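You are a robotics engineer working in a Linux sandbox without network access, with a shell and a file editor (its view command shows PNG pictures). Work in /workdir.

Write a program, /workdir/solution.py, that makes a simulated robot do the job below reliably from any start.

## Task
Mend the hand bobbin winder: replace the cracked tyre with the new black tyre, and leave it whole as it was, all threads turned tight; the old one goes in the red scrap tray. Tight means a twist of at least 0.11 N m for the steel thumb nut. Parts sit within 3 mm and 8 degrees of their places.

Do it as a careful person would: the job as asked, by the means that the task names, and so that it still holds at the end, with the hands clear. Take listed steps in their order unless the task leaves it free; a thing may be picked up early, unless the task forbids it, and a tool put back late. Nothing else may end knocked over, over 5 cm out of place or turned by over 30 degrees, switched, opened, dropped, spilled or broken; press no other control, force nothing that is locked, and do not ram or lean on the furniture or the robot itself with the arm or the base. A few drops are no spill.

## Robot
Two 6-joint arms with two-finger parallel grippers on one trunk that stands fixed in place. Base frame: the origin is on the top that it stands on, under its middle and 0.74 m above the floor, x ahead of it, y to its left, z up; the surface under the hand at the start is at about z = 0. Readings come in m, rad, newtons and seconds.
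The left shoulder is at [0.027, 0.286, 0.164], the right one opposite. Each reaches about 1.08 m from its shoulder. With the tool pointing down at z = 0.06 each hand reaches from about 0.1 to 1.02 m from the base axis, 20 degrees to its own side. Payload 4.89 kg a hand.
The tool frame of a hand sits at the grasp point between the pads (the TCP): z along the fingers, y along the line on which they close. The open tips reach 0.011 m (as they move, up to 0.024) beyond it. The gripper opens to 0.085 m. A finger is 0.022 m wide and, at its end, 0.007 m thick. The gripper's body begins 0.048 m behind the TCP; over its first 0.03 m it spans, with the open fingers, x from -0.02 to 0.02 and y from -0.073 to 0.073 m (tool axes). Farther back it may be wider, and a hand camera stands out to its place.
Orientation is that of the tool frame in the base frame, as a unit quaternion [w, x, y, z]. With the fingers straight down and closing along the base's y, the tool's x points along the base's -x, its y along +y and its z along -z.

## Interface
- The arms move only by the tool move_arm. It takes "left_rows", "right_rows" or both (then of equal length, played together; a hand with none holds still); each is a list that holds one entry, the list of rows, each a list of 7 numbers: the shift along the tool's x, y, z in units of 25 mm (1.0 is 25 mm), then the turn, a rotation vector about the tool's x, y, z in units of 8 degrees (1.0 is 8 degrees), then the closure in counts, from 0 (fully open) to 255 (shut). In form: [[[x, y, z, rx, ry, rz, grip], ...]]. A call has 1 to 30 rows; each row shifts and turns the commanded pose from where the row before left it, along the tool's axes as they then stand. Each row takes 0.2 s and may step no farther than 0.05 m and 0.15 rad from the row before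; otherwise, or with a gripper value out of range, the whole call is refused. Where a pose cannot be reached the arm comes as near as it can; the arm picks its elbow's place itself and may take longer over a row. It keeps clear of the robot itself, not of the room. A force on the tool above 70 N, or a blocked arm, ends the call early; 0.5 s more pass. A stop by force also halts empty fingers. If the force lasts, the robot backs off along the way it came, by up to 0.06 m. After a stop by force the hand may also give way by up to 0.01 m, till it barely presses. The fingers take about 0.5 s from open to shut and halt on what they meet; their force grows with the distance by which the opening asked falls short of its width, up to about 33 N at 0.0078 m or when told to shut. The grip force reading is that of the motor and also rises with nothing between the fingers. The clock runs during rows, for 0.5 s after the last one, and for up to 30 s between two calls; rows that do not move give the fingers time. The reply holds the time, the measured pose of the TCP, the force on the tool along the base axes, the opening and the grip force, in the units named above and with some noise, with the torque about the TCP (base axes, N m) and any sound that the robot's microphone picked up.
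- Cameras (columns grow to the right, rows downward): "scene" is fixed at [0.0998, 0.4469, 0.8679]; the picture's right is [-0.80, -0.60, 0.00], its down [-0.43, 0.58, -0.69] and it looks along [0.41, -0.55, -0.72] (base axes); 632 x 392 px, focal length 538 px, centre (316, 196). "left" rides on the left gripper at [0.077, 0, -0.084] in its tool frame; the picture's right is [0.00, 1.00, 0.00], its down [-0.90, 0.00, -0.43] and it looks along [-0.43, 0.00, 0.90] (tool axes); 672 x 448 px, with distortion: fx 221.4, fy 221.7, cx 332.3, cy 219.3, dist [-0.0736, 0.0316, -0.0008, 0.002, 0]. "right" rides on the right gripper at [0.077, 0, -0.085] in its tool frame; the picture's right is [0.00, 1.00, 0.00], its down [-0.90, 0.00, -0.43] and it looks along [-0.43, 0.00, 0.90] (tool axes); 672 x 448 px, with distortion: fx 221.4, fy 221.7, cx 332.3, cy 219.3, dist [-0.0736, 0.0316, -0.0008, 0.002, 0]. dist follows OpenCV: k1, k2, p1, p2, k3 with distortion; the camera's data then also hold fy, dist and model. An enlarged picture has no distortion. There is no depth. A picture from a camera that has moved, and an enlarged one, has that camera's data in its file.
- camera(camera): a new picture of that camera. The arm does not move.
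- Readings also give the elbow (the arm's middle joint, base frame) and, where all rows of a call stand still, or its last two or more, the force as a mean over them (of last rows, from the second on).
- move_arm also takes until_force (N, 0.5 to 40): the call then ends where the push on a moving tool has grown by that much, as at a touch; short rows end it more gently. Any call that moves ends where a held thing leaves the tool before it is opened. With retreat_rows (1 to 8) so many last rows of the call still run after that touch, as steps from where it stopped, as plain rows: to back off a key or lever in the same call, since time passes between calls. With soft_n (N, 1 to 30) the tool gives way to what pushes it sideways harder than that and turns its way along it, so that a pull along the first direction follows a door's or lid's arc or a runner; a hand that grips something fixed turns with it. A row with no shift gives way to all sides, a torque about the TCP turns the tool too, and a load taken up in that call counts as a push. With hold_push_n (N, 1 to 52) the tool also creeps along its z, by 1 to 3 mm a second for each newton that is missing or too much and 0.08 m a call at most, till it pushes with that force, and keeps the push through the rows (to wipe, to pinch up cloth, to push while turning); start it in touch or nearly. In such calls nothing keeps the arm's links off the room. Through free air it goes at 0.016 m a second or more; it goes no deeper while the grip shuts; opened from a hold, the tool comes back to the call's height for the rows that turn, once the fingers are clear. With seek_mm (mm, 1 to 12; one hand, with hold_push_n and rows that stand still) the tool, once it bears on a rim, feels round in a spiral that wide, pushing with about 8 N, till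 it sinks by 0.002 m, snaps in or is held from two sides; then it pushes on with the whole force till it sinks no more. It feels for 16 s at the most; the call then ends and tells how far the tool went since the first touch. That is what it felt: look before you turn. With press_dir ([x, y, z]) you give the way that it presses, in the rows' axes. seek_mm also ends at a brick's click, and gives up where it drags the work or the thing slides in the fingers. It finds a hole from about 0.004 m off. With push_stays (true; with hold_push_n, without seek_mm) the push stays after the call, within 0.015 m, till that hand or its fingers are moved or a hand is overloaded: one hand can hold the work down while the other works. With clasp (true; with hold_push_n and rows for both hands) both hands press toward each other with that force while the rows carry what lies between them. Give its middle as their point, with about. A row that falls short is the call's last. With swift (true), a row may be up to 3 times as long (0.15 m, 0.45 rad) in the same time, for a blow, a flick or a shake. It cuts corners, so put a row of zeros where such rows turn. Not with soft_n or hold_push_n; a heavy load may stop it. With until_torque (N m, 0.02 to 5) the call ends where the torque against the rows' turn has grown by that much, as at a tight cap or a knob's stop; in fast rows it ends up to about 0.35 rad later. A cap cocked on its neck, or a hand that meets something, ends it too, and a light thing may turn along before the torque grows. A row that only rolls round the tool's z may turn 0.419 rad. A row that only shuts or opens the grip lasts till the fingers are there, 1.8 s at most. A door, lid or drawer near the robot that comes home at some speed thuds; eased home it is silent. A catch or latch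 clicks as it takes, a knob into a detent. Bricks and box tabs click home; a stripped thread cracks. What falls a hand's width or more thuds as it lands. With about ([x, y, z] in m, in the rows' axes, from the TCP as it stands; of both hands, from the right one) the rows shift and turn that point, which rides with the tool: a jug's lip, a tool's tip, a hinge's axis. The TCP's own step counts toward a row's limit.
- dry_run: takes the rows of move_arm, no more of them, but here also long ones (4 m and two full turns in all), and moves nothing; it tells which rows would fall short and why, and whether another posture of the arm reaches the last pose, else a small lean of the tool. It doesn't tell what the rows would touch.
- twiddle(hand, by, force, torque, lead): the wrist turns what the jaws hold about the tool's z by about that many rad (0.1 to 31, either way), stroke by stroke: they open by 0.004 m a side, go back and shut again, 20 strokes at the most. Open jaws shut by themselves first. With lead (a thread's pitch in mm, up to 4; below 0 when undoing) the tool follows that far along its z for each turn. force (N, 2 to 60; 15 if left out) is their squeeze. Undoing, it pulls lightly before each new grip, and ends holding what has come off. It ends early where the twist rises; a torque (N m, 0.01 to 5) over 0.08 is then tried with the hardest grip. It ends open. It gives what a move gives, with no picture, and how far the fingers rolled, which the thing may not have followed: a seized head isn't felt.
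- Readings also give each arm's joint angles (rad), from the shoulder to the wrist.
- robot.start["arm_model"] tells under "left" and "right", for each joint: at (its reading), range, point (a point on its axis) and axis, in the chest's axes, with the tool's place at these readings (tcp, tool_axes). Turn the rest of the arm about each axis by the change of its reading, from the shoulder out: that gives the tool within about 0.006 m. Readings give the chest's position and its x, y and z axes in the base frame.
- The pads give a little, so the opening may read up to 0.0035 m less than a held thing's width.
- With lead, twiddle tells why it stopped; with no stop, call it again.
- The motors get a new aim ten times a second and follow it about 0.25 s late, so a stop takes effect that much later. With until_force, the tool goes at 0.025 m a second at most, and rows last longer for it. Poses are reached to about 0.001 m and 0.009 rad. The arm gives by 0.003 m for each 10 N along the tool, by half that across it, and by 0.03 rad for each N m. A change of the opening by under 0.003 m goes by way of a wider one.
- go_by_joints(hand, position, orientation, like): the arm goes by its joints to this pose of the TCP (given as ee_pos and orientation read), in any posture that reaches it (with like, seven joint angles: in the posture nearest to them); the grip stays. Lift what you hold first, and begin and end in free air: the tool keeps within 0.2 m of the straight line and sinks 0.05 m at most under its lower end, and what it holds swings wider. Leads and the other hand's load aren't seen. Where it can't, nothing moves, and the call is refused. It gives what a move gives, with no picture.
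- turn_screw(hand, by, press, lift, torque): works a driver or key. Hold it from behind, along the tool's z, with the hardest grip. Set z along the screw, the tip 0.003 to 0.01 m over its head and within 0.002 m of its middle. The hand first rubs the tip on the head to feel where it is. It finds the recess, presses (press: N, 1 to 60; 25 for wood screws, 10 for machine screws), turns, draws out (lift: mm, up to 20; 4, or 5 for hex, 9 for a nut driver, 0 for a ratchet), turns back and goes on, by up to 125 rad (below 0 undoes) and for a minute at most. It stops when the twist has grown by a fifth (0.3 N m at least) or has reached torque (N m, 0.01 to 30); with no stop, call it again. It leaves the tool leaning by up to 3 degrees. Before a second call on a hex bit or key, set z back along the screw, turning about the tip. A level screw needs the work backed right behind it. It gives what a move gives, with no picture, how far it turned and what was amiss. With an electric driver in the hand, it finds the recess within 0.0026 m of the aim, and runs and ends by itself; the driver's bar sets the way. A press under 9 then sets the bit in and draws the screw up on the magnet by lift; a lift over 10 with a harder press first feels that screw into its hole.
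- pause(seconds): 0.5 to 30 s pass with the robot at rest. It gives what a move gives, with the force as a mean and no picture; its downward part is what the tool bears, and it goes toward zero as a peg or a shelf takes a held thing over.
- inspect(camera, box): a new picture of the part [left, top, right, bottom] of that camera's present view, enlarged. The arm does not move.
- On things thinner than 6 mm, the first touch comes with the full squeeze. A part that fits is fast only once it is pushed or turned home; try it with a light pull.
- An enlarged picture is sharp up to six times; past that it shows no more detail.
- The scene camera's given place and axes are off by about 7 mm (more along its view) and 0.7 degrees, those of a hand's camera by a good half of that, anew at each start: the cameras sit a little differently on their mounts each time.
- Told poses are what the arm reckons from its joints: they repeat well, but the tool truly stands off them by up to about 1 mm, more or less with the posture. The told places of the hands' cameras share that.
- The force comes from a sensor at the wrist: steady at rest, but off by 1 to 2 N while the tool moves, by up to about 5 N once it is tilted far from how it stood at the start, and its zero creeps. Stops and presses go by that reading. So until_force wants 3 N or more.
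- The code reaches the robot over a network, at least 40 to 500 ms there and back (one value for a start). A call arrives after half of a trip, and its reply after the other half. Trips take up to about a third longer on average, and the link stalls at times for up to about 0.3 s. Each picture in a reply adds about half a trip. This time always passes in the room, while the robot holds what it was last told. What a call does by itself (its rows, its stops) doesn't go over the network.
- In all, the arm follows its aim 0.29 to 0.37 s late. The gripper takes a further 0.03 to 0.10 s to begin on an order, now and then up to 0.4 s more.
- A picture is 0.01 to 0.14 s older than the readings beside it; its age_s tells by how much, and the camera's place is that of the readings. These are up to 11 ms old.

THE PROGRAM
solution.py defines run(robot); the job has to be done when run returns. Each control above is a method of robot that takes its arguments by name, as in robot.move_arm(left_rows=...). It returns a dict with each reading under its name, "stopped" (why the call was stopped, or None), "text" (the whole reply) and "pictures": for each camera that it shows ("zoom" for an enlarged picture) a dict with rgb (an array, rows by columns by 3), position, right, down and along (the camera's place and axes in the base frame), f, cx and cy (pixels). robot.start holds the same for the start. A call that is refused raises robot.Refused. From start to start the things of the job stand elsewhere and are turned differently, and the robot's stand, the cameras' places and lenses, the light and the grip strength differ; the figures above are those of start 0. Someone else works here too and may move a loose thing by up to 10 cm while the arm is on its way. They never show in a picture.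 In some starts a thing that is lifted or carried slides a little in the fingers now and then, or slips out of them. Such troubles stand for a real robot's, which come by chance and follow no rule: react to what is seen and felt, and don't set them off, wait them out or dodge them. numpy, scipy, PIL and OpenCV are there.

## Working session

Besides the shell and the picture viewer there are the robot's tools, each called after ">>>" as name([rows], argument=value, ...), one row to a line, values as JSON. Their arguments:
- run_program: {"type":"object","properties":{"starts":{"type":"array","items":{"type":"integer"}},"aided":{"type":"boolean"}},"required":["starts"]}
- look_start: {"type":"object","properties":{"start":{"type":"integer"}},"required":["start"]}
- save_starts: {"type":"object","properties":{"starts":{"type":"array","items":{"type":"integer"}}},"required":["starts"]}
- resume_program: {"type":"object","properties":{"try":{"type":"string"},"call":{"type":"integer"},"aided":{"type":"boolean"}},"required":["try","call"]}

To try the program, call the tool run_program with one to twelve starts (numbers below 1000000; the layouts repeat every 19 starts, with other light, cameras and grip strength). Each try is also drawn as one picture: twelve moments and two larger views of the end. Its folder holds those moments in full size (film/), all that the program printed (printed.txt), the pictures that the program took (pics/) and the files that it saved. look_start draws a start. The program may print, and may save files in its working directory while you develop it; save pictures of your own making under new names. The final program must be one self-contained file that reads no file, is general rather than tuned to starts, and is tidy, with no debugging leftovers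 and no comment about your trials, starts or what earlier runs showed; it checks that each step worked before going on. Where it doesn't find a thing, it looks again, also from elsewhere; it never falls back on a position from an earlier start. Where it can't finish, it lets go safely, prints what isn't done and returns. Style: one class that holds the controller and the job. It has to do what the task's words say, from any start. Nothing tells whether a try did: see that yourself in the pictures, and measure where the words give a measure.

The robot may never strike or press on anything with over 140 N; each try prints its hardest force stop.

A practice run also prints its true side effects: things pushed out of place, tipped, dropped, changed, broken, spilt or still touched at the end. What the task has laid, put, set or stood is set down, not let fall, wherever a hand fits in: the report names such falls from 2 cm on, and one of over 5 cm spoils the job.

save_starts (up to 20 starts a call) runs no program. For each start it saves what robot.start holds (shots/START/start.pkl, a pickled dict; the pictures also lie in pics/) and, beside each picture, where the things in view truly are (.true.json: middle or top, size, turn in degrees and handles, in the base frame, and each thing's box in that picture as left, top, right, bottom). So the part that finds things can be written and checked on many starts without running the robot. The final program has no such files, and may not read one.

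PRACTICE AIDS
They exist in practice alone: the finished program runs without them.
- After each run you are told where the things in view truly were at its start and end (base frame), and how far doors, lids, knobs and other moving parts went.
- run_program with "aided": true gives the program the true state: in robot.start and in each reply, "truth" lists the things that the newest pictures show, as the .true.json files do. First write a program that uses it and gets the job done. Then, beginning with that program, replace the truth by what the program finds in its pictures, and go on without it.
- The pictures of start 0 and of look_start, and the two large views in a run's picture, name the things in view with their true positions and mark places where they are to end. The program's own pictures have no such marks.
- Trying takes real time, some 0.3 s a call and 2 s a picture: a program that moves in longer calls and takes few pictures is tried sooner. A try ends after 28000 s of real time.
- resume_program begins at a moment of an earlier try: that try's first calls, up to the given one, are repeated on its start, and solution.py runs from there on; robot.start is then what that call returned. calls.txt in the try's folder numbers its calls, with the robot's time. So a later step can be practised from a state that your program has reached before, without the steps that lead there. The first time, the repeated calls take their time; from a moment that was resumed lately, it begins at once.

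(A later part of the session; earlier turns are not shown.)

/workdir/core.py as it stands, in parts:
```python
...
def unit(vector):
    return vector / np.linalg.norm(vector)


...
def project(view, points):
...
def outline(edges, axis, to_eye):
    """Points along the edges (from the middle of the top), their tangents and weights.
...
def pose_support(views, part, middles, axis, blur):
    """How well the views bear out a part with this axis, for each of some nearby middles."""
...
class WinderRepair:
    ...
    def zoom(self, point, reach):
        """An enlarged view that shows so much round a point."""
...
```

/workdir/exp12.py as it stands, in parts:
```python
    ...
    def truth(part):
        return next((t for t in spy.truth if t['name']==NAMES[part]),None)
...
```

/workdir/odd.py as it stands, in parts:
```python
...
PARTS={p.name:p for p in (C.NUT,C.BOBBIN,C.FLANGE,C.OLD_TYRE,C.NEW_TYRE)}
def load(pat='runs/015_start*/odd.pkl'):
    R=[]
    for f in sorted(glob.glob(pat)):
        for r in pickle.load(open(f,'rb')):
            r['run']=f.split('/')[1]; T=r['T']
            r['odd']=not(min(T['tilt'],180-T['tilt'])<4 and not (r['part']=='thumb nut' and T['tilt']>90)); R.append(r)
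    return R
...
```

```bash
cd /workdir && ls runs/016_start17/pics | head -12; cat runs/016_start17/pics/$(ls runs/016_start17/pics | grep zoom.json | head -1) | head -c 700; echo; cat > lies.py <<'E'
import pickle,glob,json,re,ast,numpy as np,cv2,os
from types import SimpleNamespace as NS
from scipy.spatial.transform import Rotation
from PIL import Image
import core as C
from odd import PARTS
TN={'thumb nut':'nut','bobbin':'teal bobbin','flange':'brass flange','cracked tyre':'cracked tyre','new tyre':'black tyre'}
def load_view(run,f,mount):
    j=json.load(open(f.replace('.png','.json'))); rgb=np.array(Image.open(f).convert('RGB'))
    A=np.array([j['right'],j['down'],j['along']]).T
    return dict(rgb=rgb,eye=np.array(j['position'])+A@mount[:3],axes=A@Rotation.from_rotvec(mount[3:]).as_matrix(),fx=j['f'],fy=j.get('fy',j['f']),cx=j['cx'],cy=j['cy'],dist=j.get('dist'))
def zooms(run):
    files=sorted(glob.glob(run+'/pics/*zoom.png'),key=lambda f:int(os.path.basename(f).split('_')[0]))
    ns=[int(l.split()[0][1:]) for l in open(run+'/log.txt') if re.match(r'  #\d+ inspect',l)]
    assert len(files)==len(ns),(len(files),len(ns))
    return dict(zip(ns,files))
def collect(run):
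    S=pickle.load(open(run+'/states.pkl','rb')); Z=zooms(run); last=[]; out=[]; truth={}
    for l in open(run+'/log.txt'):
        if re.match(r'  #\d+ (inspect|camera)',l):
            if 'inspect' in l: last.append(int(l.split()[0][1:]))
            for k,v in TN.items():
                m=re.search(re.escape(v)+r'(\[[^\]]*\])/(\d+)',l)
                if m: truth[k]=(np.array(ast.literal_eval(m.group(1))),int(m.group(2)))
        m=re.match(r'(\d+)s lie (\D+) (\[.*?\]) (\[.*?\]) (\S+)',l)
        if m:
            st=S[last[-1]]; mid=np.array(ast.literal_eval(m.group(3)))
            out.append(dict(run=run,t=int(m.group(1)),part=m.group(2),middle=mid,axis=C.unit(np.array(ast.literal_eval(m.group(4)))),score=float(m.group(5)),state=st,
                files=[Z[n] for n in last[-3:]],truth=truth[m.group(2)],true=np.linalg.norm(truth[m.group(2)][0]-mid)<0.005))
    return out
if __name__=='__main__':
    L=[]
    for run in sorted(glob.glob('runs/016_start*')):
        try: L+=collect(run)
        except Exception as e: print(run,repr(e))
    pickle.dump(L,open('lies.pkl','wb')); print(len(L),sum(l['true'] for l in L))
E
python3 lies.py
```

```text
000_left.json
000_left.png
000_right.json
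000_right.png
000_scene.json
000_scene.png
008_right.json
008_right.png
009_zoom.json
009_zoom.png
013_zoom.json
013_zoom.png
{"position": [0.2631, -0.0803, 0.474], "right": [0.0031, 1.0, -0.0008], "down": [0.9482, -0.0026, 0.3178], "along": [0.3178, -0.0018, -0.9482], "f": 906.4, "cx": 319.2, "cy": 390.2, "age_s": 0.044}
177 12
```

```bash
cd /workdir && cat > t20.py <<'E'
from lies import *
import odd
np.set_printoptions(precision=2,suppress=True)
L=pickle.load(open('lies.pkl','rb')); R=odd.load(); T=pickle.load(open('t17.pkl','rb'))
D=[]
for l in L:
    b=l['state']['board']; m=l['middle']
    if m[0]>b.middle[0]+0.16 or abs(m[1]-b.middle[1])>0.40: continue
    if l['true'] or l['score']>0.24:
        D.append(dict(part=l['part'],true=l['true'],m=m,a=l['axis'],white=l['state']['white'],views=[load_view(l['run'],f,l['state']['mount']) for f in l['files']],tag=f"{l['run'][9:]}@{l['t']}"))
for i,n,k,s,e,tilt,Tt,dt,m,a in T:
    r=R[i]
    if k==3 and (r['odd'] or i%3==0) and np.linalg.norm(e)<2.6 and abs(tilt-Tt)<10: D.append(dict(part=n,true=True,m=m+(0.002*a if 'nut' in n else 0),a=a,white=r['state']['white'],views=r['views'],tag=f"odd{i}"))
pickle.dump(D,open('D.pkl','wb'))
def feats(d):
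    part=PARTS[d['part']]; out=[]
    for v in map(odd.view,d['views']):
        s=C.pose_support([v],part,d['m'][None],d['a'],0.00029)[0]
        e=((part.width*500-1.5,0.5,0,360,1),(part.width*500-1.5,part.thickness*1000-0.5,0,360,1))
        pts=C.outline(e,d['a'],v.eye-d['m'])[0]+d['m']+d['a']*part.thickness/2
        mask=np.zeros(v.colour.shape[:2],np.uint8); cv2.fillConvexPoly(mask,cv2.convexHull(np.int32(C.project(v,pts))),1)
        c=v.colour[mask>0]-d['white']
        out.append((s,*np.median(c-c[:,1:2],0)[::2],np.median(c.mean(1))))
    return np.array(out)
for d in sorted(D,key=lambda d:(d['part'],d['true'])):
    f=feats(d); print(f"{d['part'][:8]:8s} {'T' if d['true'] else 'f'} {d['tag']:13s} s{f[:,0]} tint{np.median(f[:,1:3],0)} L{np.median(f[:,3]):.2f}")
E
python3 t20.py
```

```text
bobbin   f start0@331    s[0.31 0.37 0.09] tint[0.52 0.02] L-0.72
bobbin   f start1@316    s[0.11 0.36 0.32] tint[-0.1 -0.1] L-1.53
bobbin   f start17@328   s[0.36 0.16 0.37] tint[-0.13  0.01] L-0.87
bobbin   f start17@366   s[0.45 0.43 0.13] tint[0.59 0.02] L-0.89
bobbin   f start17@435   s[0.38 0.21 0.34] tint[-0.14  0.01] L-0.72
bobbin   f start17@473   s[0.44 0.43 0.11] tint[0.6  0.03] L-0.89
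bobbin   f start17@510   s[0.32 0.44 0.12] tint[ 0.64 -0.01] L-1.05
bobbin   f start17@546   s[0.29 0.44 0.12] tint[ 0.61 -0.01] L-1.05
bobbin   f start17@583   s[0.26 0.4  0.13] tint[ 0.65 -0.  ] L-1.01
bobbin   f start17@639   s[0.1  0.52 0.11] tint[-0.19 -0.04] L-0.91
bobbin   f start17@688   s[0.3  0.04 0.45] tint[-0.2  -0.03] L-0.90
bobbin   f start17@761   s[0.32 0.12 0.36] tint[0.69 0.03] L-0.86
bobbin   f start17@837   s[0.32 0.12 0.31] tint[0.67 0.05] L-0.92
bobbin   f start17@887   s[0.21 0.12 0.42] tint[-0.18 -0.04] L-1.19
bobbin   f start17@962   s[0.33 0.39 0.03] tint[0.27 0.  ] L-1.00
bobbin   f start17@987   s[0.4  0.12 0.34] tint[0.56 0.05] L-0.74
bobbin   f start17@1025  s[0.45 0.41 0.11] tint[0.61 0.03] L-0.96
bobbin   f start17@1067  s[0.31 0.41 0.11] tint[ 0.64 -0.01] L-1.13
bobbin   f start17@1100  s[0.07 0.37 0.37] tint[-0.2  -0.05] L-1.28
bobbin   f start17@1127  s[0.07 0.47 0.22] tint[-0.01 -0.03] L-0.61
bobbin   f start17@1153  s[0.16 0.13 0.45] tint[-0.19 -0.01] L-0.89
bobbin   f start17@1259  s[0.41 0.13 0.35] tint[0.57 0.05] L-0.76
bobbin   f start17@1296  s[0.48 0.44 0.09] tint[0.58 0.05] L-0.80
bobbin   f start17@1336  s[0.41 0.32 0.09] tint[-0.15  0.03] L-0.79
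bobbin   f start17@1371  s[0.32 0.13 0.28] tint[0.7  0.03] L-0.88
bobbin   f start17@1476  s[0.34 0.32 0.07] tint[-0.17 -0.05] L-1.31
bobbin   f start17@1503  s[0.37 0.17 0.36] tint[-0.16  0.01] L-0.70
bobbin   f start17@1551  s[0.31 0.37 0.09] tint[-0.14 -0.04] L-0.93
bobbin   f start17@1586  s[0.07 0.36 0.35] tint[-0.19 -0.05] L-1.14
bobbin   f start17@1638  s[0.16 0.16 0.43] tint[-0.19 -0.01] L-0.92
bobbin   f start17@1694  s[0.35 0.31 0.08] tint[-0.17 -0.04] L-1.24
bobbin   f start17@1722  s[0.33 0.35 0.12] tint[0.12 0.03] L-0.93
bobbin   f start17@1748  s[0.42 0.17 0.29] tint[0.54 0.05] L-0.71
bobbin   f start17@1783  s[0.42 0.43 0.1 ] tint[0.61 0.03] L-0.85
bobbin   f start17@1823  s[0.29 0.43 0.11] tint[ 0.64 -0.  ] L-1.13
bobbin   f start17@1859  s[0.3  0.14 0.27] tint[0.73 0.03] L-0.83
bobbin   f start17@1886  s[0.16 0.18 0.41] tint[-0.18 -0.02] L-0.85
bobbin   f start17@1993  s[0.35 0.37 0.06] tint[ 0.35 -0.01] L-0.82
bobbin   f start17@2020  s[0.44 0.19 0.23] tint[0.52 0.05] L-0.68
bobbin   f start17@2057  s[0.42 0.43 0.1 ] tint[0.61 0.02] L-1.00
bobbin   f start17@2092  s[0.31 0.42 0.11] tint[ 0.61 -0.01] L-1.06
bobbin   f start17@2126  s[0.31 0.14 0.29] tint[0.72 0.04] L-0.86
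bobbin   f start17@2150  s[0.19 0.18 0.4 ] tint[-0.19 -0.01] L-0.89
bobbin   f start17@2231  s[0.33 0.32 0.07] tint[-0.17 -0.05] L-1.25
bobbin   f start17@2258  s[0.34 0.35 0.11] tint[0.29 0.03] L-0.89
bobbin   f start17@2286  s[0.41 0.13 0.33] tint[0.57 0.05] L-0.79
bobbin   f start9@2176   s[0.31 0.3  0.27] tint[-0.04 -0.04] L0.33
bobbin   f start9@2220   s[0.34 0.35 0.3 ] tint[-0.03 -0.05] L0.21
bobbin   T start9@2419   s[0.48 0.49 0.56] tint[-0.79  0.06] L-0.79
bobbin   T odd2          s[0.5  0.5  0.48] tint[-0.76  0.06] L-0.74
bobbin   T odd8          s[0.49 0.54 0.46] tint[-0.8   0.05] L-0.69
bobbin   T odd18         s[0.33 0.39 0.43] tint[-0.81  0.05] L-0.77
bobbin   T odd27         s[0.46 0.41 0.49] tint[-0.82  0.06] L-0.70
bobbin   T odd33         s[0.53 0.63 0.44] tint[-0.8   0.06] L-0.75
bobbin   T odd45         s[0.44 0.49 0.47] tint[-0.75  0.07] L-0.63
bobbin   T odd48         s[0.53 0.43 0.49] tint[-0.75  0.07] L-0.90
bobbin   T odd55         s[0.51 0.54 0.46] tint[-0.8   0.07] L-0.59
bobbin   T odd62         s[0.49 0.34 0.42] tint[-0.79  0.04] L-0.96
bobbin   T odd69         s[0.51 0.47 0.38] tint[-0.83  0.04] L-0.87
bobbin   T odd76         s[0.53 0.49 0.45] tint[-0.79  0.07] L-0.74
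cracked  T start0@503    s[0.4  0.29 0.5 ] tint[ 0.01 -0.01] L-0.74
cracked  T start1@1096   s[0.43 0.44 0.34] tint[-0. -0.] L-0.77
cracked  T start1@1148   s[0.32 0.49 0.44] tint[ 0.   -0.01] L-0.54
cracked  T start3@390    s[0.56 0.41 0.45] tint[0.04 0.02] L-0.86
cracked  T start3@431    s[0.55 0.45 0.41] tint[0.06 0.02] L-0.78
cracked  T start9@956    s[0.39 0.43 0.5 ] tint[-0.01 -0.  ] L-0.89
cracked  T odd4          s[0.45 0.5  0.43] tint[0.01 0.  ] L-0.85
cracked  T odd40         s[0.41 0.32 0.42] tint[ 0.01 -0.02] L-0.79
cracked  T odd58         s[0.52 0.38 0.53] tint[0.01 0.01] L-0.99
cracked  T odd65         s[0.35 0.46 0.48] tint[-0.01 -0.02] L-1.03
cracked  T odd73         s[0.48 0.47 0.51] tint[ 0.01 -0.03] L-1.07
cracked  T odd78         s[0.37 0.36 0.37] tint[0.01 0.  ] L-0.79
flange   f start0@987    s[0.36 0.14 0.36] tint[0.64 0.05] L-0.81
flange   f start0@1027   s[0.33 0.07 0.35] tint[0.63 0.03] L-0.81
flange   f start1@458    s[0.34 0.33 0.14] tint[ 0.   -0.01] L-1.19
flange   f start1@495    s[0.25 0.12 0.41] tint[-0.01 -0.07] L-0.79
flange   f start9@411    s[0.33 0.35 0.16] tint[-0.01 -0.03] L-1.04
flange   f start9@2055   s[0.29 0.36 0.16] tint[ 0.1  -0.03] L-1.03
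flange   T start1@394    s[0.44 0.53 0.41] tint[ 0.18 -0.76] L-0.87
flange   T odd3          s[0.54 0.5  0.46] tint[ 0.2 -0.8] L-0.56
flange   T odd9          s[0.5  0.59 0.55] tint[ 0.18 -0.82] L-0.58
flange   T odd12         s[0.51 0.6  0.48] tint[ 0.18 -0.82] L-0.65
flange   T odd30         s[0.58 0.68 0.59] tint[ 0.19 -0.82] L-0.66
flange   T odd36         s[0.59 0.58 0.56] tint[ 0.19 -0.75] L-0.63
flange   T odd39         s[0.48 0.64 0.37] tint[ 0.19 -0.79] L-0.65
flange   T odd51         s[0.43 0.54 0.57] tint[ 0.25 -0.87] L-0.54
flange   T odd57         s[0.6  0.51 0.67] tint[ 0.22 -0.8 ] L-0.48
flange   T odd63         s[0.54 0.54 0.57] tint[ 0.19 -0.8 ] L-0.53
flange   T odd72         s[0.6  0.49 0.53] tint[ 0.2  -0.83] L-0.95
flange   T odd77         s[0.5  0.5  0.54] tint[ 0.2 -0.8] L-0.83
new tyre f start2@511    s[0.33 0.12 0.33] tint[-0.   -0.05] L0.06
new tyre f start2@548    s[0.16 0.27 0.3 ] tint[-0.13 -0.11] L-1.47
new tyre f start2@578    s[0.33 0.15 0.34] tint[ 0.96 -0.01] L-0.97
new tyre T start2@423    s[0.48 0.55 0.48] tint[-0.03  0.05] L-1.60
new tyre T start2@634    s[0.35 0.37 0.26] tint[-0.03  0.05] L-1.52
new tyre T start9@1856   s[0.64 0.58 0.47] tint[-0.07  0.06] L-1.44
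new tyre T odd5          s[0.48 0.52 0.61] tint[-0.02  0.06] L-1.46
new tyre T odd15         s[0.46 0.55 0.34] tint[-0.04  0.06] L-1.55
new tyre T odd16         s[0.46 0.55 0.45] tint[-0.04  0.08] L-1.56
new tyre T odd42         s[0.55 0.51 0.54] tint[-0.03  0.05] L-1.61
new tyre T odd52         s[0.61 0.5  0.58] tint[-0.01  0.08] L-1.29
new tyre T odd59         s[0.67 0.67 0.64] tint[-0.04  0.09] L-1.49
new tyre T odd66         s[0.5  0.39 0.54] tint[-0.03  0.03] L-1.62
new tyre T odd74         s[0.51 0.42 0.61] tint[-0.02  0.02] L-1.65
thumb nu T start9@2882   s[0.41 0.48 0.46] tint[-0.07  0.08] L-0.58
thumb nu T odd0          s[0.48 0.48 0.53] tint[-0.04  0.08] L-0.24
thumb nu T odd1          s[0.27 0.34 0.36] tint[-0.04  0.08] L-0.32
thumb nu T odd6          s[0.48 0.44 0.45] tint[-0.02  0.01] L-0.18
thumb nu T odd21         s[0.4  0.56 0.53] tint[-0.05  0.04] L-0.30
thumb nu T odd24         s[0.53 0.5  0.49] tint[-0.04  0.03] L-0.40
thumb nu T odd25         s[0.52 0.49 0.47] tint[-0.03  0.02] L-0.35
thumb nu T odd32         s[0.45 0.38 0.46] tint[-0.01  0.01] L-0.37
thumb nu T odd54         s[0.29 0.37 0.34] tint[-0.05  0.04] L-0.33
thumb nu T odd60         s[0.47 0.52 0.46] tint[-0.06  0.05] L-0.34
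thumb nu T odd68         s[0.43 0.48 0.44] tint[-0.04  0.03] L-0.35
thumb nu T odd75         s[0.4  0.28 0.52] tint[-0.03  0.04] L-0.21
```

```bash
cd /workdir && ls && sed -n 1,420p core.py
```

```text
D.pkl
build.sh
core.py
core_v2.py
core_v3.py
dat.py
devtail.py
drops.txt
e10.py
exp1.py
exp11.py
exp12.py
exp2.py
exp3.py
exp4.py
exp5.py
exp6.py
exp7.py
exp8.py
exp9.py
gp.py
lib0.py
lies.pkl
lies.py
mkres.py
mont.py
mounts.pkl
odd.py
ov.py
pics
runs
shots
solution.py
start0
strip.py
t1.py
t10.py
t11.py
t12.pkl
t12.py
t13.py
t14.py
t15.py
t16.py
t17.pkl
t17.py
t18.py
t19.py
t2.py
t20.py
t3.py
t4.py
t5.py
t6.py
t7.py
t8.py
t9.py
vis.py
"""Mend the hand bobbin winder: swap its cracked tyre for the new black one.

The right hand does the work and sees with its own camera; the left one waits aside.
All parts are rings, and are found by fitting their round edges to enlarged pictures.
A part's place is that of the middle of its top; for a tilted part, where that would be
if it were turned level about its middle.
"""
from collections import namedtuple
from types import SimpleNamespace

import cv2
import numpy as np
from scipy.optimize import least_squares
from scipy.spatial.transform import Rotation

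MM = 0.001
UP = np.array([0.0, 0.0, 1.0])

# width, height: the part's size.  thickness: height of its widest portion.
# seat: depth of its top under the tight nut's top.  bore: radius of its hole.
# hold: how far beyond the TCP its top lies in the fingers.
# tint: log(red / green) and log(blue / green) of its top.
# edges: arcs round its axis as (radius in mm, depth under the top in mm,
# first and last angle in degrees with 0 toward the camera, weight).
Part = namedtuple("Part", "name width height thickness seat bore hold tint mottled edges")
NEUTRAL, TEAL, BRASS = (-0.04, 0.06), (-0.35, 0.06), (0.0, -0.3)
NUT = Part("thumb nut", *np.array([23.6, 14, 10, 0, 2.7, 14]) * MM, NEUTRAL, False,
           ((2.73, 0.0, 0, 360, 1.2), (10.9, 0.0, 0, 360, 1.0),
            (11.6, 1.1, -100, 100, 0.4), (11.6, 9.0, -70, 70, 0.3)))
BOBBIN = Part("bobbin", *np.array([20.3, 11.5, 11.5, 14.5, 3.6, 14.5]) * MM, TEAL, False,
              ((10.1, 0.0, 0, 360, 1.0), (3.6, 0.0, 0, 360, 0.6),
               (3.05, 0.5, 0, 360, 0.4), (10.15, 11.5, -75, 75, 0.5)))
FLANGE = Part("flange", *np.array([25.5, 8, 8, 26, 4.1, 17]) * MM, BRASS, False,
              ((12.4, 0.0, 0, 360, 1.0), (4.1, 0.0, 0, 360, 0.8),
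               (13.0, 0.6, -90, 90, 0.4), (13.0, 7.4, -75, 75, 0.5)))
OLD_TYRE = Part("cracked tyre", *np.array([31.5, 10, 10, 35, 9, 15]) * MM, NEUTRAL, True,
                ((16.0, 0.8, 90, 270, 1.0), (16.0, 9.2, -75, 75, 1.0),
                 (8.0, 1.0, -80, 80, 0.4), (9.0, 0.0, 0, 360, 0.3)))
NEW_TYRE = OLD_TYRE._replace(name="new tyre", mottled=False)

# The nut alone has two different faces: these are its edges when it lies anyhow.
NUT_OVER = ((2.75, 0.0, 0, 360, 0.7), (11.0, 0.0, 0, 360, 0.3),
            (12.0, 0.8, 0, 360, 0.7), (12.0, 9.5, -75, 75, 0.4))
NUT_UNDER = ((3.0, -3.5, 0, 360, 0.7), (7.0, -4.0, 0, 360, 0.5), (7.0, 0.0, -80, 80, 0.3),
             (11.8, 0.5, 0, 360, 0.8), (12.0, 9.5, -75, 75, 0.4),
             (7.0, (-4.0, 0.0), -88, -88, 0.08), (7.0, (-4.0, 0.0), 88, 88, 0.08))

# What stays on the winder; depths count from the tight nut's top.
TIP_EDGES = ((1.5, 3.0, 0, 360, 0.5), (2.5, 4.0, 90, 270, 0.4))
HUB_EDGES = ((6.5, 34.2, -140, 140, 0.5), (7.5, 35.2, -120, 120, 0.5))
PULLEY_EDGES = ((13.0, 45.5, -110, 110, 0.7),)
TIP_DEPTH = 3 * MM
# Pulley, spindle, axle cap and crank knob as (way from the spindle, depth, radius).
FIXTURES = np.array([(0, 45, 13), (0, 3, 5), (66, 15, 12), (99, 7, 10)]) * MM
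NUT_OVER_BOARD = 70.5 * MM
NUT_RISE = 6 * MM            # from tight to where the nut leaves its thread
PITCH = 0.8                  # mm
TIGHT = 0.2                  # N m; well over the twist asked for, well under what strips
WHEEL_RADIUS = 50 * MM
WHEEL_TO_SPINDLE = 66.3 * MM
BASE_SIZE, WHEEL_OFF_MIDDLE = (0.19, 0.115), 0.03
TRAY_SIZE = (0.11, 0.09)
BOARD_THICKNESS = 9 * MM
BASE_TOP, WHEEL_DISH, TRAY_FLOOR, TRAY_RIM = 19 * MM, 33 * MM, 4 * MM, 22 * MM  # over the board
LEAFLET_SLOPE = 1.35         # it leans back from the board's far edge

FINGER_REACH = 23.8 * MM     # of the shut fingers beyond the TCP
FINGER_WIDTH = 22 * MM
UPPER_ARM, FOREARM, WRIST_LINK, HAND_LENGTH = 0.425, 0.392, 0.1, 0.242
WRIST_OFFSET = 0.134         # how far the hand hangs to the left of the arm's plane
ELBOW_ROOM = 0.555           # right of the board's middle; beyond that comes the wall
LEANS = (0.0, 0.27, -0.27, 0.55, -0.55, 0.8)  # a negative lean lowers the camera
SHUT = 255
CARRY = 35 * MM              # height of the TCP over the nut when the hand travels
LEFT_REST = (np.array([0.42, 0.15, 0.85]), -0.4, -1.5)  # keeps its shoulder clear of the board
SURVEY_HEIGHT, SURVEY_LEAN = 0.38, 0.12
SURVEY_PLACES = ((0.33, -0.08), (0.33, 0.1), (0.35, -0.25), (0.45, -0.08))

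# Charts are rasters of the table seen from above: rows run along x, columns along y.
CELL = 2 * MM
CHART_CORNER = np.array([0.0, -0.8])
CHART_SHAPE = (400, 800)
CHART_POINTS = np.stack(np.indices(CHART_SHAPE), -1) * CELL + CHART_CORNER

# Least edge support: of a thing that is there, of one that surely lies flat, of a fitted pose.
SEEN, FLAT, POSED = 0.22, 0.47, 0.28
TRIES = 5


def unit(vector):
    return vector / np.linalg.norm(vector)


def heading(angle):
    return np.array([np.cos(angle), np.sin(angle), 0.0])


def wrap(angle, near=0.0):
    return near + (angle - near + np.pi) % (2 * np.pi) - np.pi


def at_height(point, z):
    return np.array([point[0], point[1], z])


def grid(*lines):
    return np.stack(np.meshgrid(*lines), -1).reshape(-1, len(lines))


def square(reach, step):
    """Level offsets that fill a square."""
    line = np.arange(-round(reach / step), round(reach / step) + 1) * step
    return grid(line, line, [0.0])


# ---- The hand's geometry

def hand_axes(yaw, lean=0.0):
    """The tool's axes: fingers down, its camera looking along the yaw, its tips leant back."""
    return Rotation.from_euler("ZY", [yaw, lean]).as_matrix() @ np.diag([-1.0, 1.0, -1.0])


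def hand_points(width):
    """Points on the fingers, body, wrist and camera of the hand opened for a part."""
    finger = grid((-11, 0, 11), np.array([7, 14]) + width / 2 / MM, (22, 5, -12))
    return np.vstack([finger, finger * (1, -1, 1), grid((-20, 20), range(-72, 73, 12), [-48]),
                      grid((-45, 45), range(-36, 37, 12), (-85, -130, -220)),
                      grid([100], range(-24, 25, 12), [-75])]) * MM


def sag(part, axis):
    """How much farther a tilted part reaches down from its middle than a level one."""
    return part.width / 2 * np.hypot(axis[0], axis[1]) + part.thickness / 2 * (abs(axis[2]) - 1)


def grasp_point(part, top, axis, yaw, lean):
    """Where the TCP stands when the fingers hold a part, their lower corners off the floor."""
    corner = max(FINGER_WIDTH / 2 * abs(np.sin(lean)) - sag(part, axis), 0.0)
    tips = top - (FINGER_REACH - part.hold) * UP + corner * (UP - np.sign(lean) * heading(yaw))
    return tips - FINGER_REACH * hand_axes(yaw, lean)[:, 2]


def grasp_kind(part, axis, yaw, lean):
    """A grasp's awkwardness, the fingers' span in it, and the lean that then levels the part.

    It goes across the rim, or else across the faces, which only serves to move the part.
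    """
    tilt = np.arctan2(axis @ heading(yaw), axis[2])
    askew = (axis @ heading(yaw + np.pi / 2)) ** 2
    if askew < 0.5:
        return 2 * askew + 0.3 * abs(lean - tilt), part.width, lean - tilt
    return 2.5 - 2 * askew + 0.3 * abs(lean), part.height, lean


# ---- Fitting edges to pictures

def project(view, points):
    ray = (points - view.eye) @ view.axes
    depth = np.maximum(ray[..., 2], MM)
    x, y = ray[..., 0] / depth, ray[..., 1] / depth
    if view.dist is not None:
        k1, k2, p1, p2, k3 = view.dist
        r2 = x * x + y * y
        gain = 1 + r2 * (k1 + r2 * (k2 + r2 * k3))
        x, y = (x * gain + 2 * p1 * x * y + p2 * (r2 + 2 * x * x),
                y * gain + p1 * (r2 + 2 * y * y) + 2 * p2 * x * y)
    return np.stack([view.fx * x + view.cx, view.fy * y + view.cy], -1)


def pixels_per_metre(view, point):
    return view.fx / max((point - view.eye) @ view.axes[:, 2], 0.03)


def sample(view, image, points):
    """The image's values at a two-dimensional array of points in the room."""
    return cv2.remap(image, project(view, points).astype(np.float32), None, cv2.INTER_LINEAR)


def edge_tensor(view, blur):
    """Direction of the picture's colour edges, scaled so that faint ones count too."""
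    sigma = round(max(blur, 0.8), 1)
    if sigma not in view.tensors:
        smooth = cv2.GaussianBlur(view.colour, (0, 0), sigma)
        gx = cv2.Sobel(smooth, -1, 1, 0, scale=sigma / 8)
        gy = cv2.Sobel(smooth, -1, 0, 1, scale=sigma / 8)
        tensor = np.dstack([(gx * gx).mean(2), (gx * gy).mean(2), (gy * gy).mean(2)])
        disc = cv2.getStructuringElement(cv2.MORPH_ELLIPSE, (2 * int(2 * sigma) + 1,) * 2)
        peak = cv2.dilate(np.sqrt(tensor[..., 0] + tensor[..., 2]), disc)
        peak = cv2.GaussianBlur(peak, (0, 0), sigma)
        view.tensors[sigma] = tensor / ((peak + 0.03) ** 2)[..., None]
    return view.tensors[sigma]


def lowered(edges, depth):
    return tuple((r, d + depth / MM, *rest) for r, d, *rest in edges)


def outline(edges, axis, to_eye):
    """Points along the edges (from the middle of the top), their tangents and weights.

    An edge with two depths and one angle is the straight side of a drum.
    """
    front = unit(to_eye - axis * (to_eye @ axis))
    side = np.cross(axis, front)
    points, tangents, weights = [], [], []
    for radius, depth, first, last, weight in edges:
        count = max(int((last - first) / 7.5), 6)
        share = (np.arange(count)[:, None] + 0.5) / count
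        angle = np.radians(first + share * (last - first))
        cos, sin = np.cos(angle), np.sin(angle)
        depths = depth if first < last else depth[0] + share * (depth[1] - depth[0])
        points.append((radius * (cos * front + sin * side) - depths * axis) * MM)
        tangents.append(cos * side - sin * front if first < last else np.tile(axis, (count, 1)))
        weights.append(np.full(count, weight / count))
    return np.vstack(points), np.vstack(tangents), np.concatenate(weights)


def support(view, edges, tops, blur=0.2 * MM, axis=UP):
    """How well the picture bears out these edges (1 at best) for each of some nearby places."""
    tops = np.atleast_2d(tops)
    middle = tops.mean(0)
    points, tangents, weights = outline(edges, axis, view.eye - middle)
    run = project(view, middle + points + tangents * 0.1 * MM) - project(view, middle + points)
    length = np.linalg.norm(run, axis=1) + 1e-9
    u, v = np.float32(run / length[:, None]).T
    tensor = sample(view, edge_tensor(view, blur * pixels_per_metre(view, middle)),
                    tops[:, None] + points)
    across = tensor[..., 0] * (v * v) - tensor[..., 1] * (2 * u * v) + tensor[..., 2] * (u * u)
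    along = tensor[..., 0] + tensor[..., 2] - across
    strength = np.sqrt(np.maximum(across, 0)) - np.sqrt(np.maximum(along, 0))
    return strength @ (weights * length) / (weights @ length)


def fit(view, edges, guess, reach, depth=0.0, axis=UP):
    """The place near the guess (so far sideways, so far along the view) that fits best."""
    top = guess
    stages = ((reach, 0.6 * MM, depth, 4 * MM, 0.45 * MM),
              (0.9 * MM, 0.15 * MM, min(depth, 4 * MM), MM, 0.2 * MM),
              (0.16 * MM, 0.04 * MM, 0.0, MM, 0.2 * MM))
    for span, step, depth_span, depth_step, blur in stages:
        ray, found = unit(top - view.eye), []
        count = round(depth_span / depth_step)
        for shift in np.arange(-count, count + 1) * depth_step:
            tops = top + shift * ray + square(span, step)
            scores = support(view, edges, tops, blur, axis)
            found.append((scores.max(), tops[scores.argmax()]))
        score, top = max(found, key=lambda pair: pair[0])
    return top, score


def pose_support(views, part, middles, axis, blur):
    """How well the views bear out a part with this axis, for each of some nearby middles."""
    sides = tuple((part.width / 2 / MM, (0.5, part.thickness / MM - 0.5), angle, angle, 0.2)
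                  for angle in (-88, 88))
    total = 0.0
    for view in views:
        from_top = axis @ (view.eye - middles.mean(0)) > 0
        face = axis if from_top else -axis
        edges = part.edges if part != NUT else NUT_OVER if from_top else NUT_UNDER
        total += support(view, edges + sides, middles + face * part.thickness / 2, blur, face)
    return total / len(views)


def polish(views, part, middle, axis, steps):
    """Climb to the best pose nearby; gives its score, middle and axis."""
    for step in np.repeat(steps, 3) * MM:
        one = unit(np.cross(axis, (0.3, 0.5, 0.1))) * step / (7 * MM)
        other = np.cross(axis, one)
        middles, found = middle + grid(*[(-step, 0, step)] * 3), []
        for turned in map(unit, axis + np.array([0 * one, one, -one, other, -other])):
            scores = pose_support(views, part, middles, turned, 0.15 * MM + 0.45 * step)
            found.append((scores.max(), middles[scores.argmax()], turned))
        score, middle, axis = max(found, key=lambda pose: pose[0])
    return score, middle, axis


def fit_pose(views, part, guess, reach, vacant):
    """The score, middle and axis of a part that lies anyhow at a vacant place near the guess."""
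    heights = np.arange(0.995, -1 if part == NUT else 0, -0.01)
    axes = [z * UP + np.sqrt(1 - z * z) * heading(2.4 * k) for k, z in enumerate(heights)]
    middles, found = guess + square(reach, 1.5 * MM), []
    for view in views[:2]:
        for axis in axes:
            scores = pose_support([view], part, middles, axis, 0.8 * MM)
            for _ in range(2):
                middle = middles[scores.argmax()]
                scores[np.linalg.norm(middles - middle, axis=1) < 8 * MM] = -1
                line = middle + np.arange(-30, 31, 1.5)[:, None] * MM * unit(view.eye - middle)
                in_depth = pose_support(views, part, line, axis, 0.8 * MM)
                if vacant(line[in_depth.argmax()]):
                    found.append((in_depth.max(), line[in_depth.argmax()], axis))
    found.sort(key=lambda pose: -pose[0])
    found = [polish(views, part, middle, axis, (1, 0.5)) for _, middle, axis in found[:12]]
    _, middle, axis = max((pose for pose in found if vacant(pose[1])),
                          key=lambda pose: pose[0], default=(0.0, guess, UP))
    score, middle, axis = max((polish(views, part, middle, way, (0.5, 0.3)) for way in (axis, -axis)),
                              key=lambda pose: pose[0])
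    return score * vacant(middle), middle, -axis if axis[2] < 0 and part != NUT else axis


# ---- Charts

def chart(view, z):
    """The picture's colours laid out on a surface of this height."""
    return sample(view, view.colour, np.dstack([CHART_POINTS, np.full(CHART_SHAPE, z)]))


def cell_of(points):
    cells = np.rint((np.asarray(points)[..., :2] - CHART_CORNER) / CELL).astype(int)
    cells = np.clip(cells, 0, np.array(CHART_SHAPE) - 1)
    return cells[..., 0], cells[..., 1]


def paint_disc(raster, middle, radius, value):
    row, column = cell_of(middle)
    cv2.circle(raster, (int(column), int(row)), round(radius / CELL), float(value), -1)


def paint_box(raster, middle, angle, size, value):
    along, across = heading(angle) * size[0] / 2, heading(angle + np.pi / 2) * size[1] / 2
    corners = [middle + along + across, middle + along - across,
               middle - along - across, middle - along + across]
    cv2.fillConvexPoly(raster, np.int32(cell_of(corners)[::-1]).T.copy(), float(value))


def boxes(mask):
    """The boxes round a chart's patches, with the share of each that its hull fills."""
    for contour in cv2.findContours(np.uint8(mask), cv2.RETR_EXTERNAL, cv2.CHAIN_APPROX_SIMPLE)[0]:
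        hull = cv2.convexHull(contour)
        corners = cv2.boxPoints(cv2.minAreaRect(hull))[:, ::-1] * CELL + CHART_CORNER
        short, long = sorted((corners[1] - corners[0], corners[2] - corners[1]), key=np.linalg.norm)
        size = np.linalg.norm([long, short], axis=1)
        if size[1] > 0.04:
            yield SimpleNamespace(middle=at_height(corners.mean(0), 0.0), size=size,
                                  angle=np.arctan2(long[1], long[0]),
                                  fill=cv2.contourArea(hull) * CELL ** 2 / size.prod())


class WinderRepair:
    """Controller and job. A step that cannot be done raises RuntimeError."""

    def __init__(self, robot):
        self.robot = robot
        self.reading = robot.start
        self.closure = {"left": 0, "right": 0}
        self.grasp = None            # the part that the fingers are round, and how it sits there
        self.balked = []             # yaws at which the part in question could not be taken

        picture, (tcp, axes) = robot.start["pictures"]["right"], self.pose()
        self.lens = picture
        self.lens_place = axes.T @ (np.array(picture["position"]) - tcp)
        self.lens_axes = axes.T @ np.array([picture["right"], picture["down"], picture["along"]]).T
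        self.mount = np.zeros(6)     # the camera's true shift and turn from where it is told to be
        self.shoulder = (np.array(robot.start["chest position"])
                         + robot.start["arm_model"]["right"]["point"][0])
        self.white = None            # colour of the plain table, which carries the light's cast

        self.spindle = None          # where the tight nut's top belongs
        self.facing = None           # direction from the spindle to the wheel
        self.board = self.tray = self.overview = None
        self.stack = [OLD_TYRE, FLANGE, BOBBIN, NUT]
        self.places = {}             # where each loose part was last seen
        self.blocked = []            # places where something stood in a part's way down

    # ---- The arms

    def pose(self, hand="right"):
        w, x, y, z = self.reading[hand + "_orientation"]
        return np.array(self.reading[hand + "_ee_pos"]), Rotation.from_quat([x, y, z, w]).as_matrix()

    @property
    def tcp(self):
        return self.pose()[0]

    def bearing(self, hand="right"):
        """Yaw and lean of the hand; the yaw is counted within the wrist's travel."""
        axes = self.pose(hand)[1]
        yaw = wrap(np.arctan2(-axes[0, 1], axes[1, 1]), self.reading[hand + "_joint angles"][0])
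        return yaw, np.arctan2(-axes[:, 2] @ heading(yaw), -axes[2, 2])

    def rows(self, position, yaw=None, lean=None, step=0.03, hand="right"):
        """Rows for a straight way to a pose."""
        start, axes = self.pose(hand)
        before = np.array(self.bearing(hand))
        after = np.array([before[0] if yaw is None else yaw, before[1] if lean is None else lean])
        count = int(max(np.linalg.norm(position - start) / step,
                        np.linalg.norm(after - before) / 0.14)) + 1
        rows = []
        for share in np.arange(1, count + 1) / count:
            aim = hand_axes(*(before + share * (after - before)))
            shift = axes.T @ (position - start) / count
            turn = Rotation.from_matrix(axes.T @ aim).as_rotvec(degrees=True)
            rows.append([*(shift / 0.025).tolist(), *(turn / 8).tolist(), self.closure[hand]])
            axes = aim
        return rows

    def play(self, rows, hand="right", **options):
        """Play rows; True if nothing stopped them."""
        for first in range(0, len(rows), 30):
            self.reading = self.robot.move_arm(**{hand + "_rows": [rows[first:first + 30]]}, **options)
            if self.reading["stopped"]:
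                return False
        return True

    def move(self, position, yaw=None, lean=None, step=0.03, hand="right"):
        """Go straight through free air; True if the hand got there."""
        rows = self.rows(position, yaw, lean, step, hand)
        done = self.play(rows + [[0] * 6 + [self.closure[hand]]], hand)
        return done and np.linalg.norm(self.pose(hand)[0] - position) < 4 * MM

    def travel(self, position, yaw, lean=0.0):
        """Go to a pose at a height that clears the winder."""
        height = max(position[2], self.carry_z)
        if self.tcp[2] < self.carry_z - 3 * MM and not self.move(at_height(self.tcp, self.carry_z)):
            return False
        return self.move(at_height(position, height), yaw, lean)

    def settle(self, position):
        """Come down to a place in two moves, the second of which mends the first one's error."""
        return self.move(position + 4 * MM * UP) and self.move(position)
```

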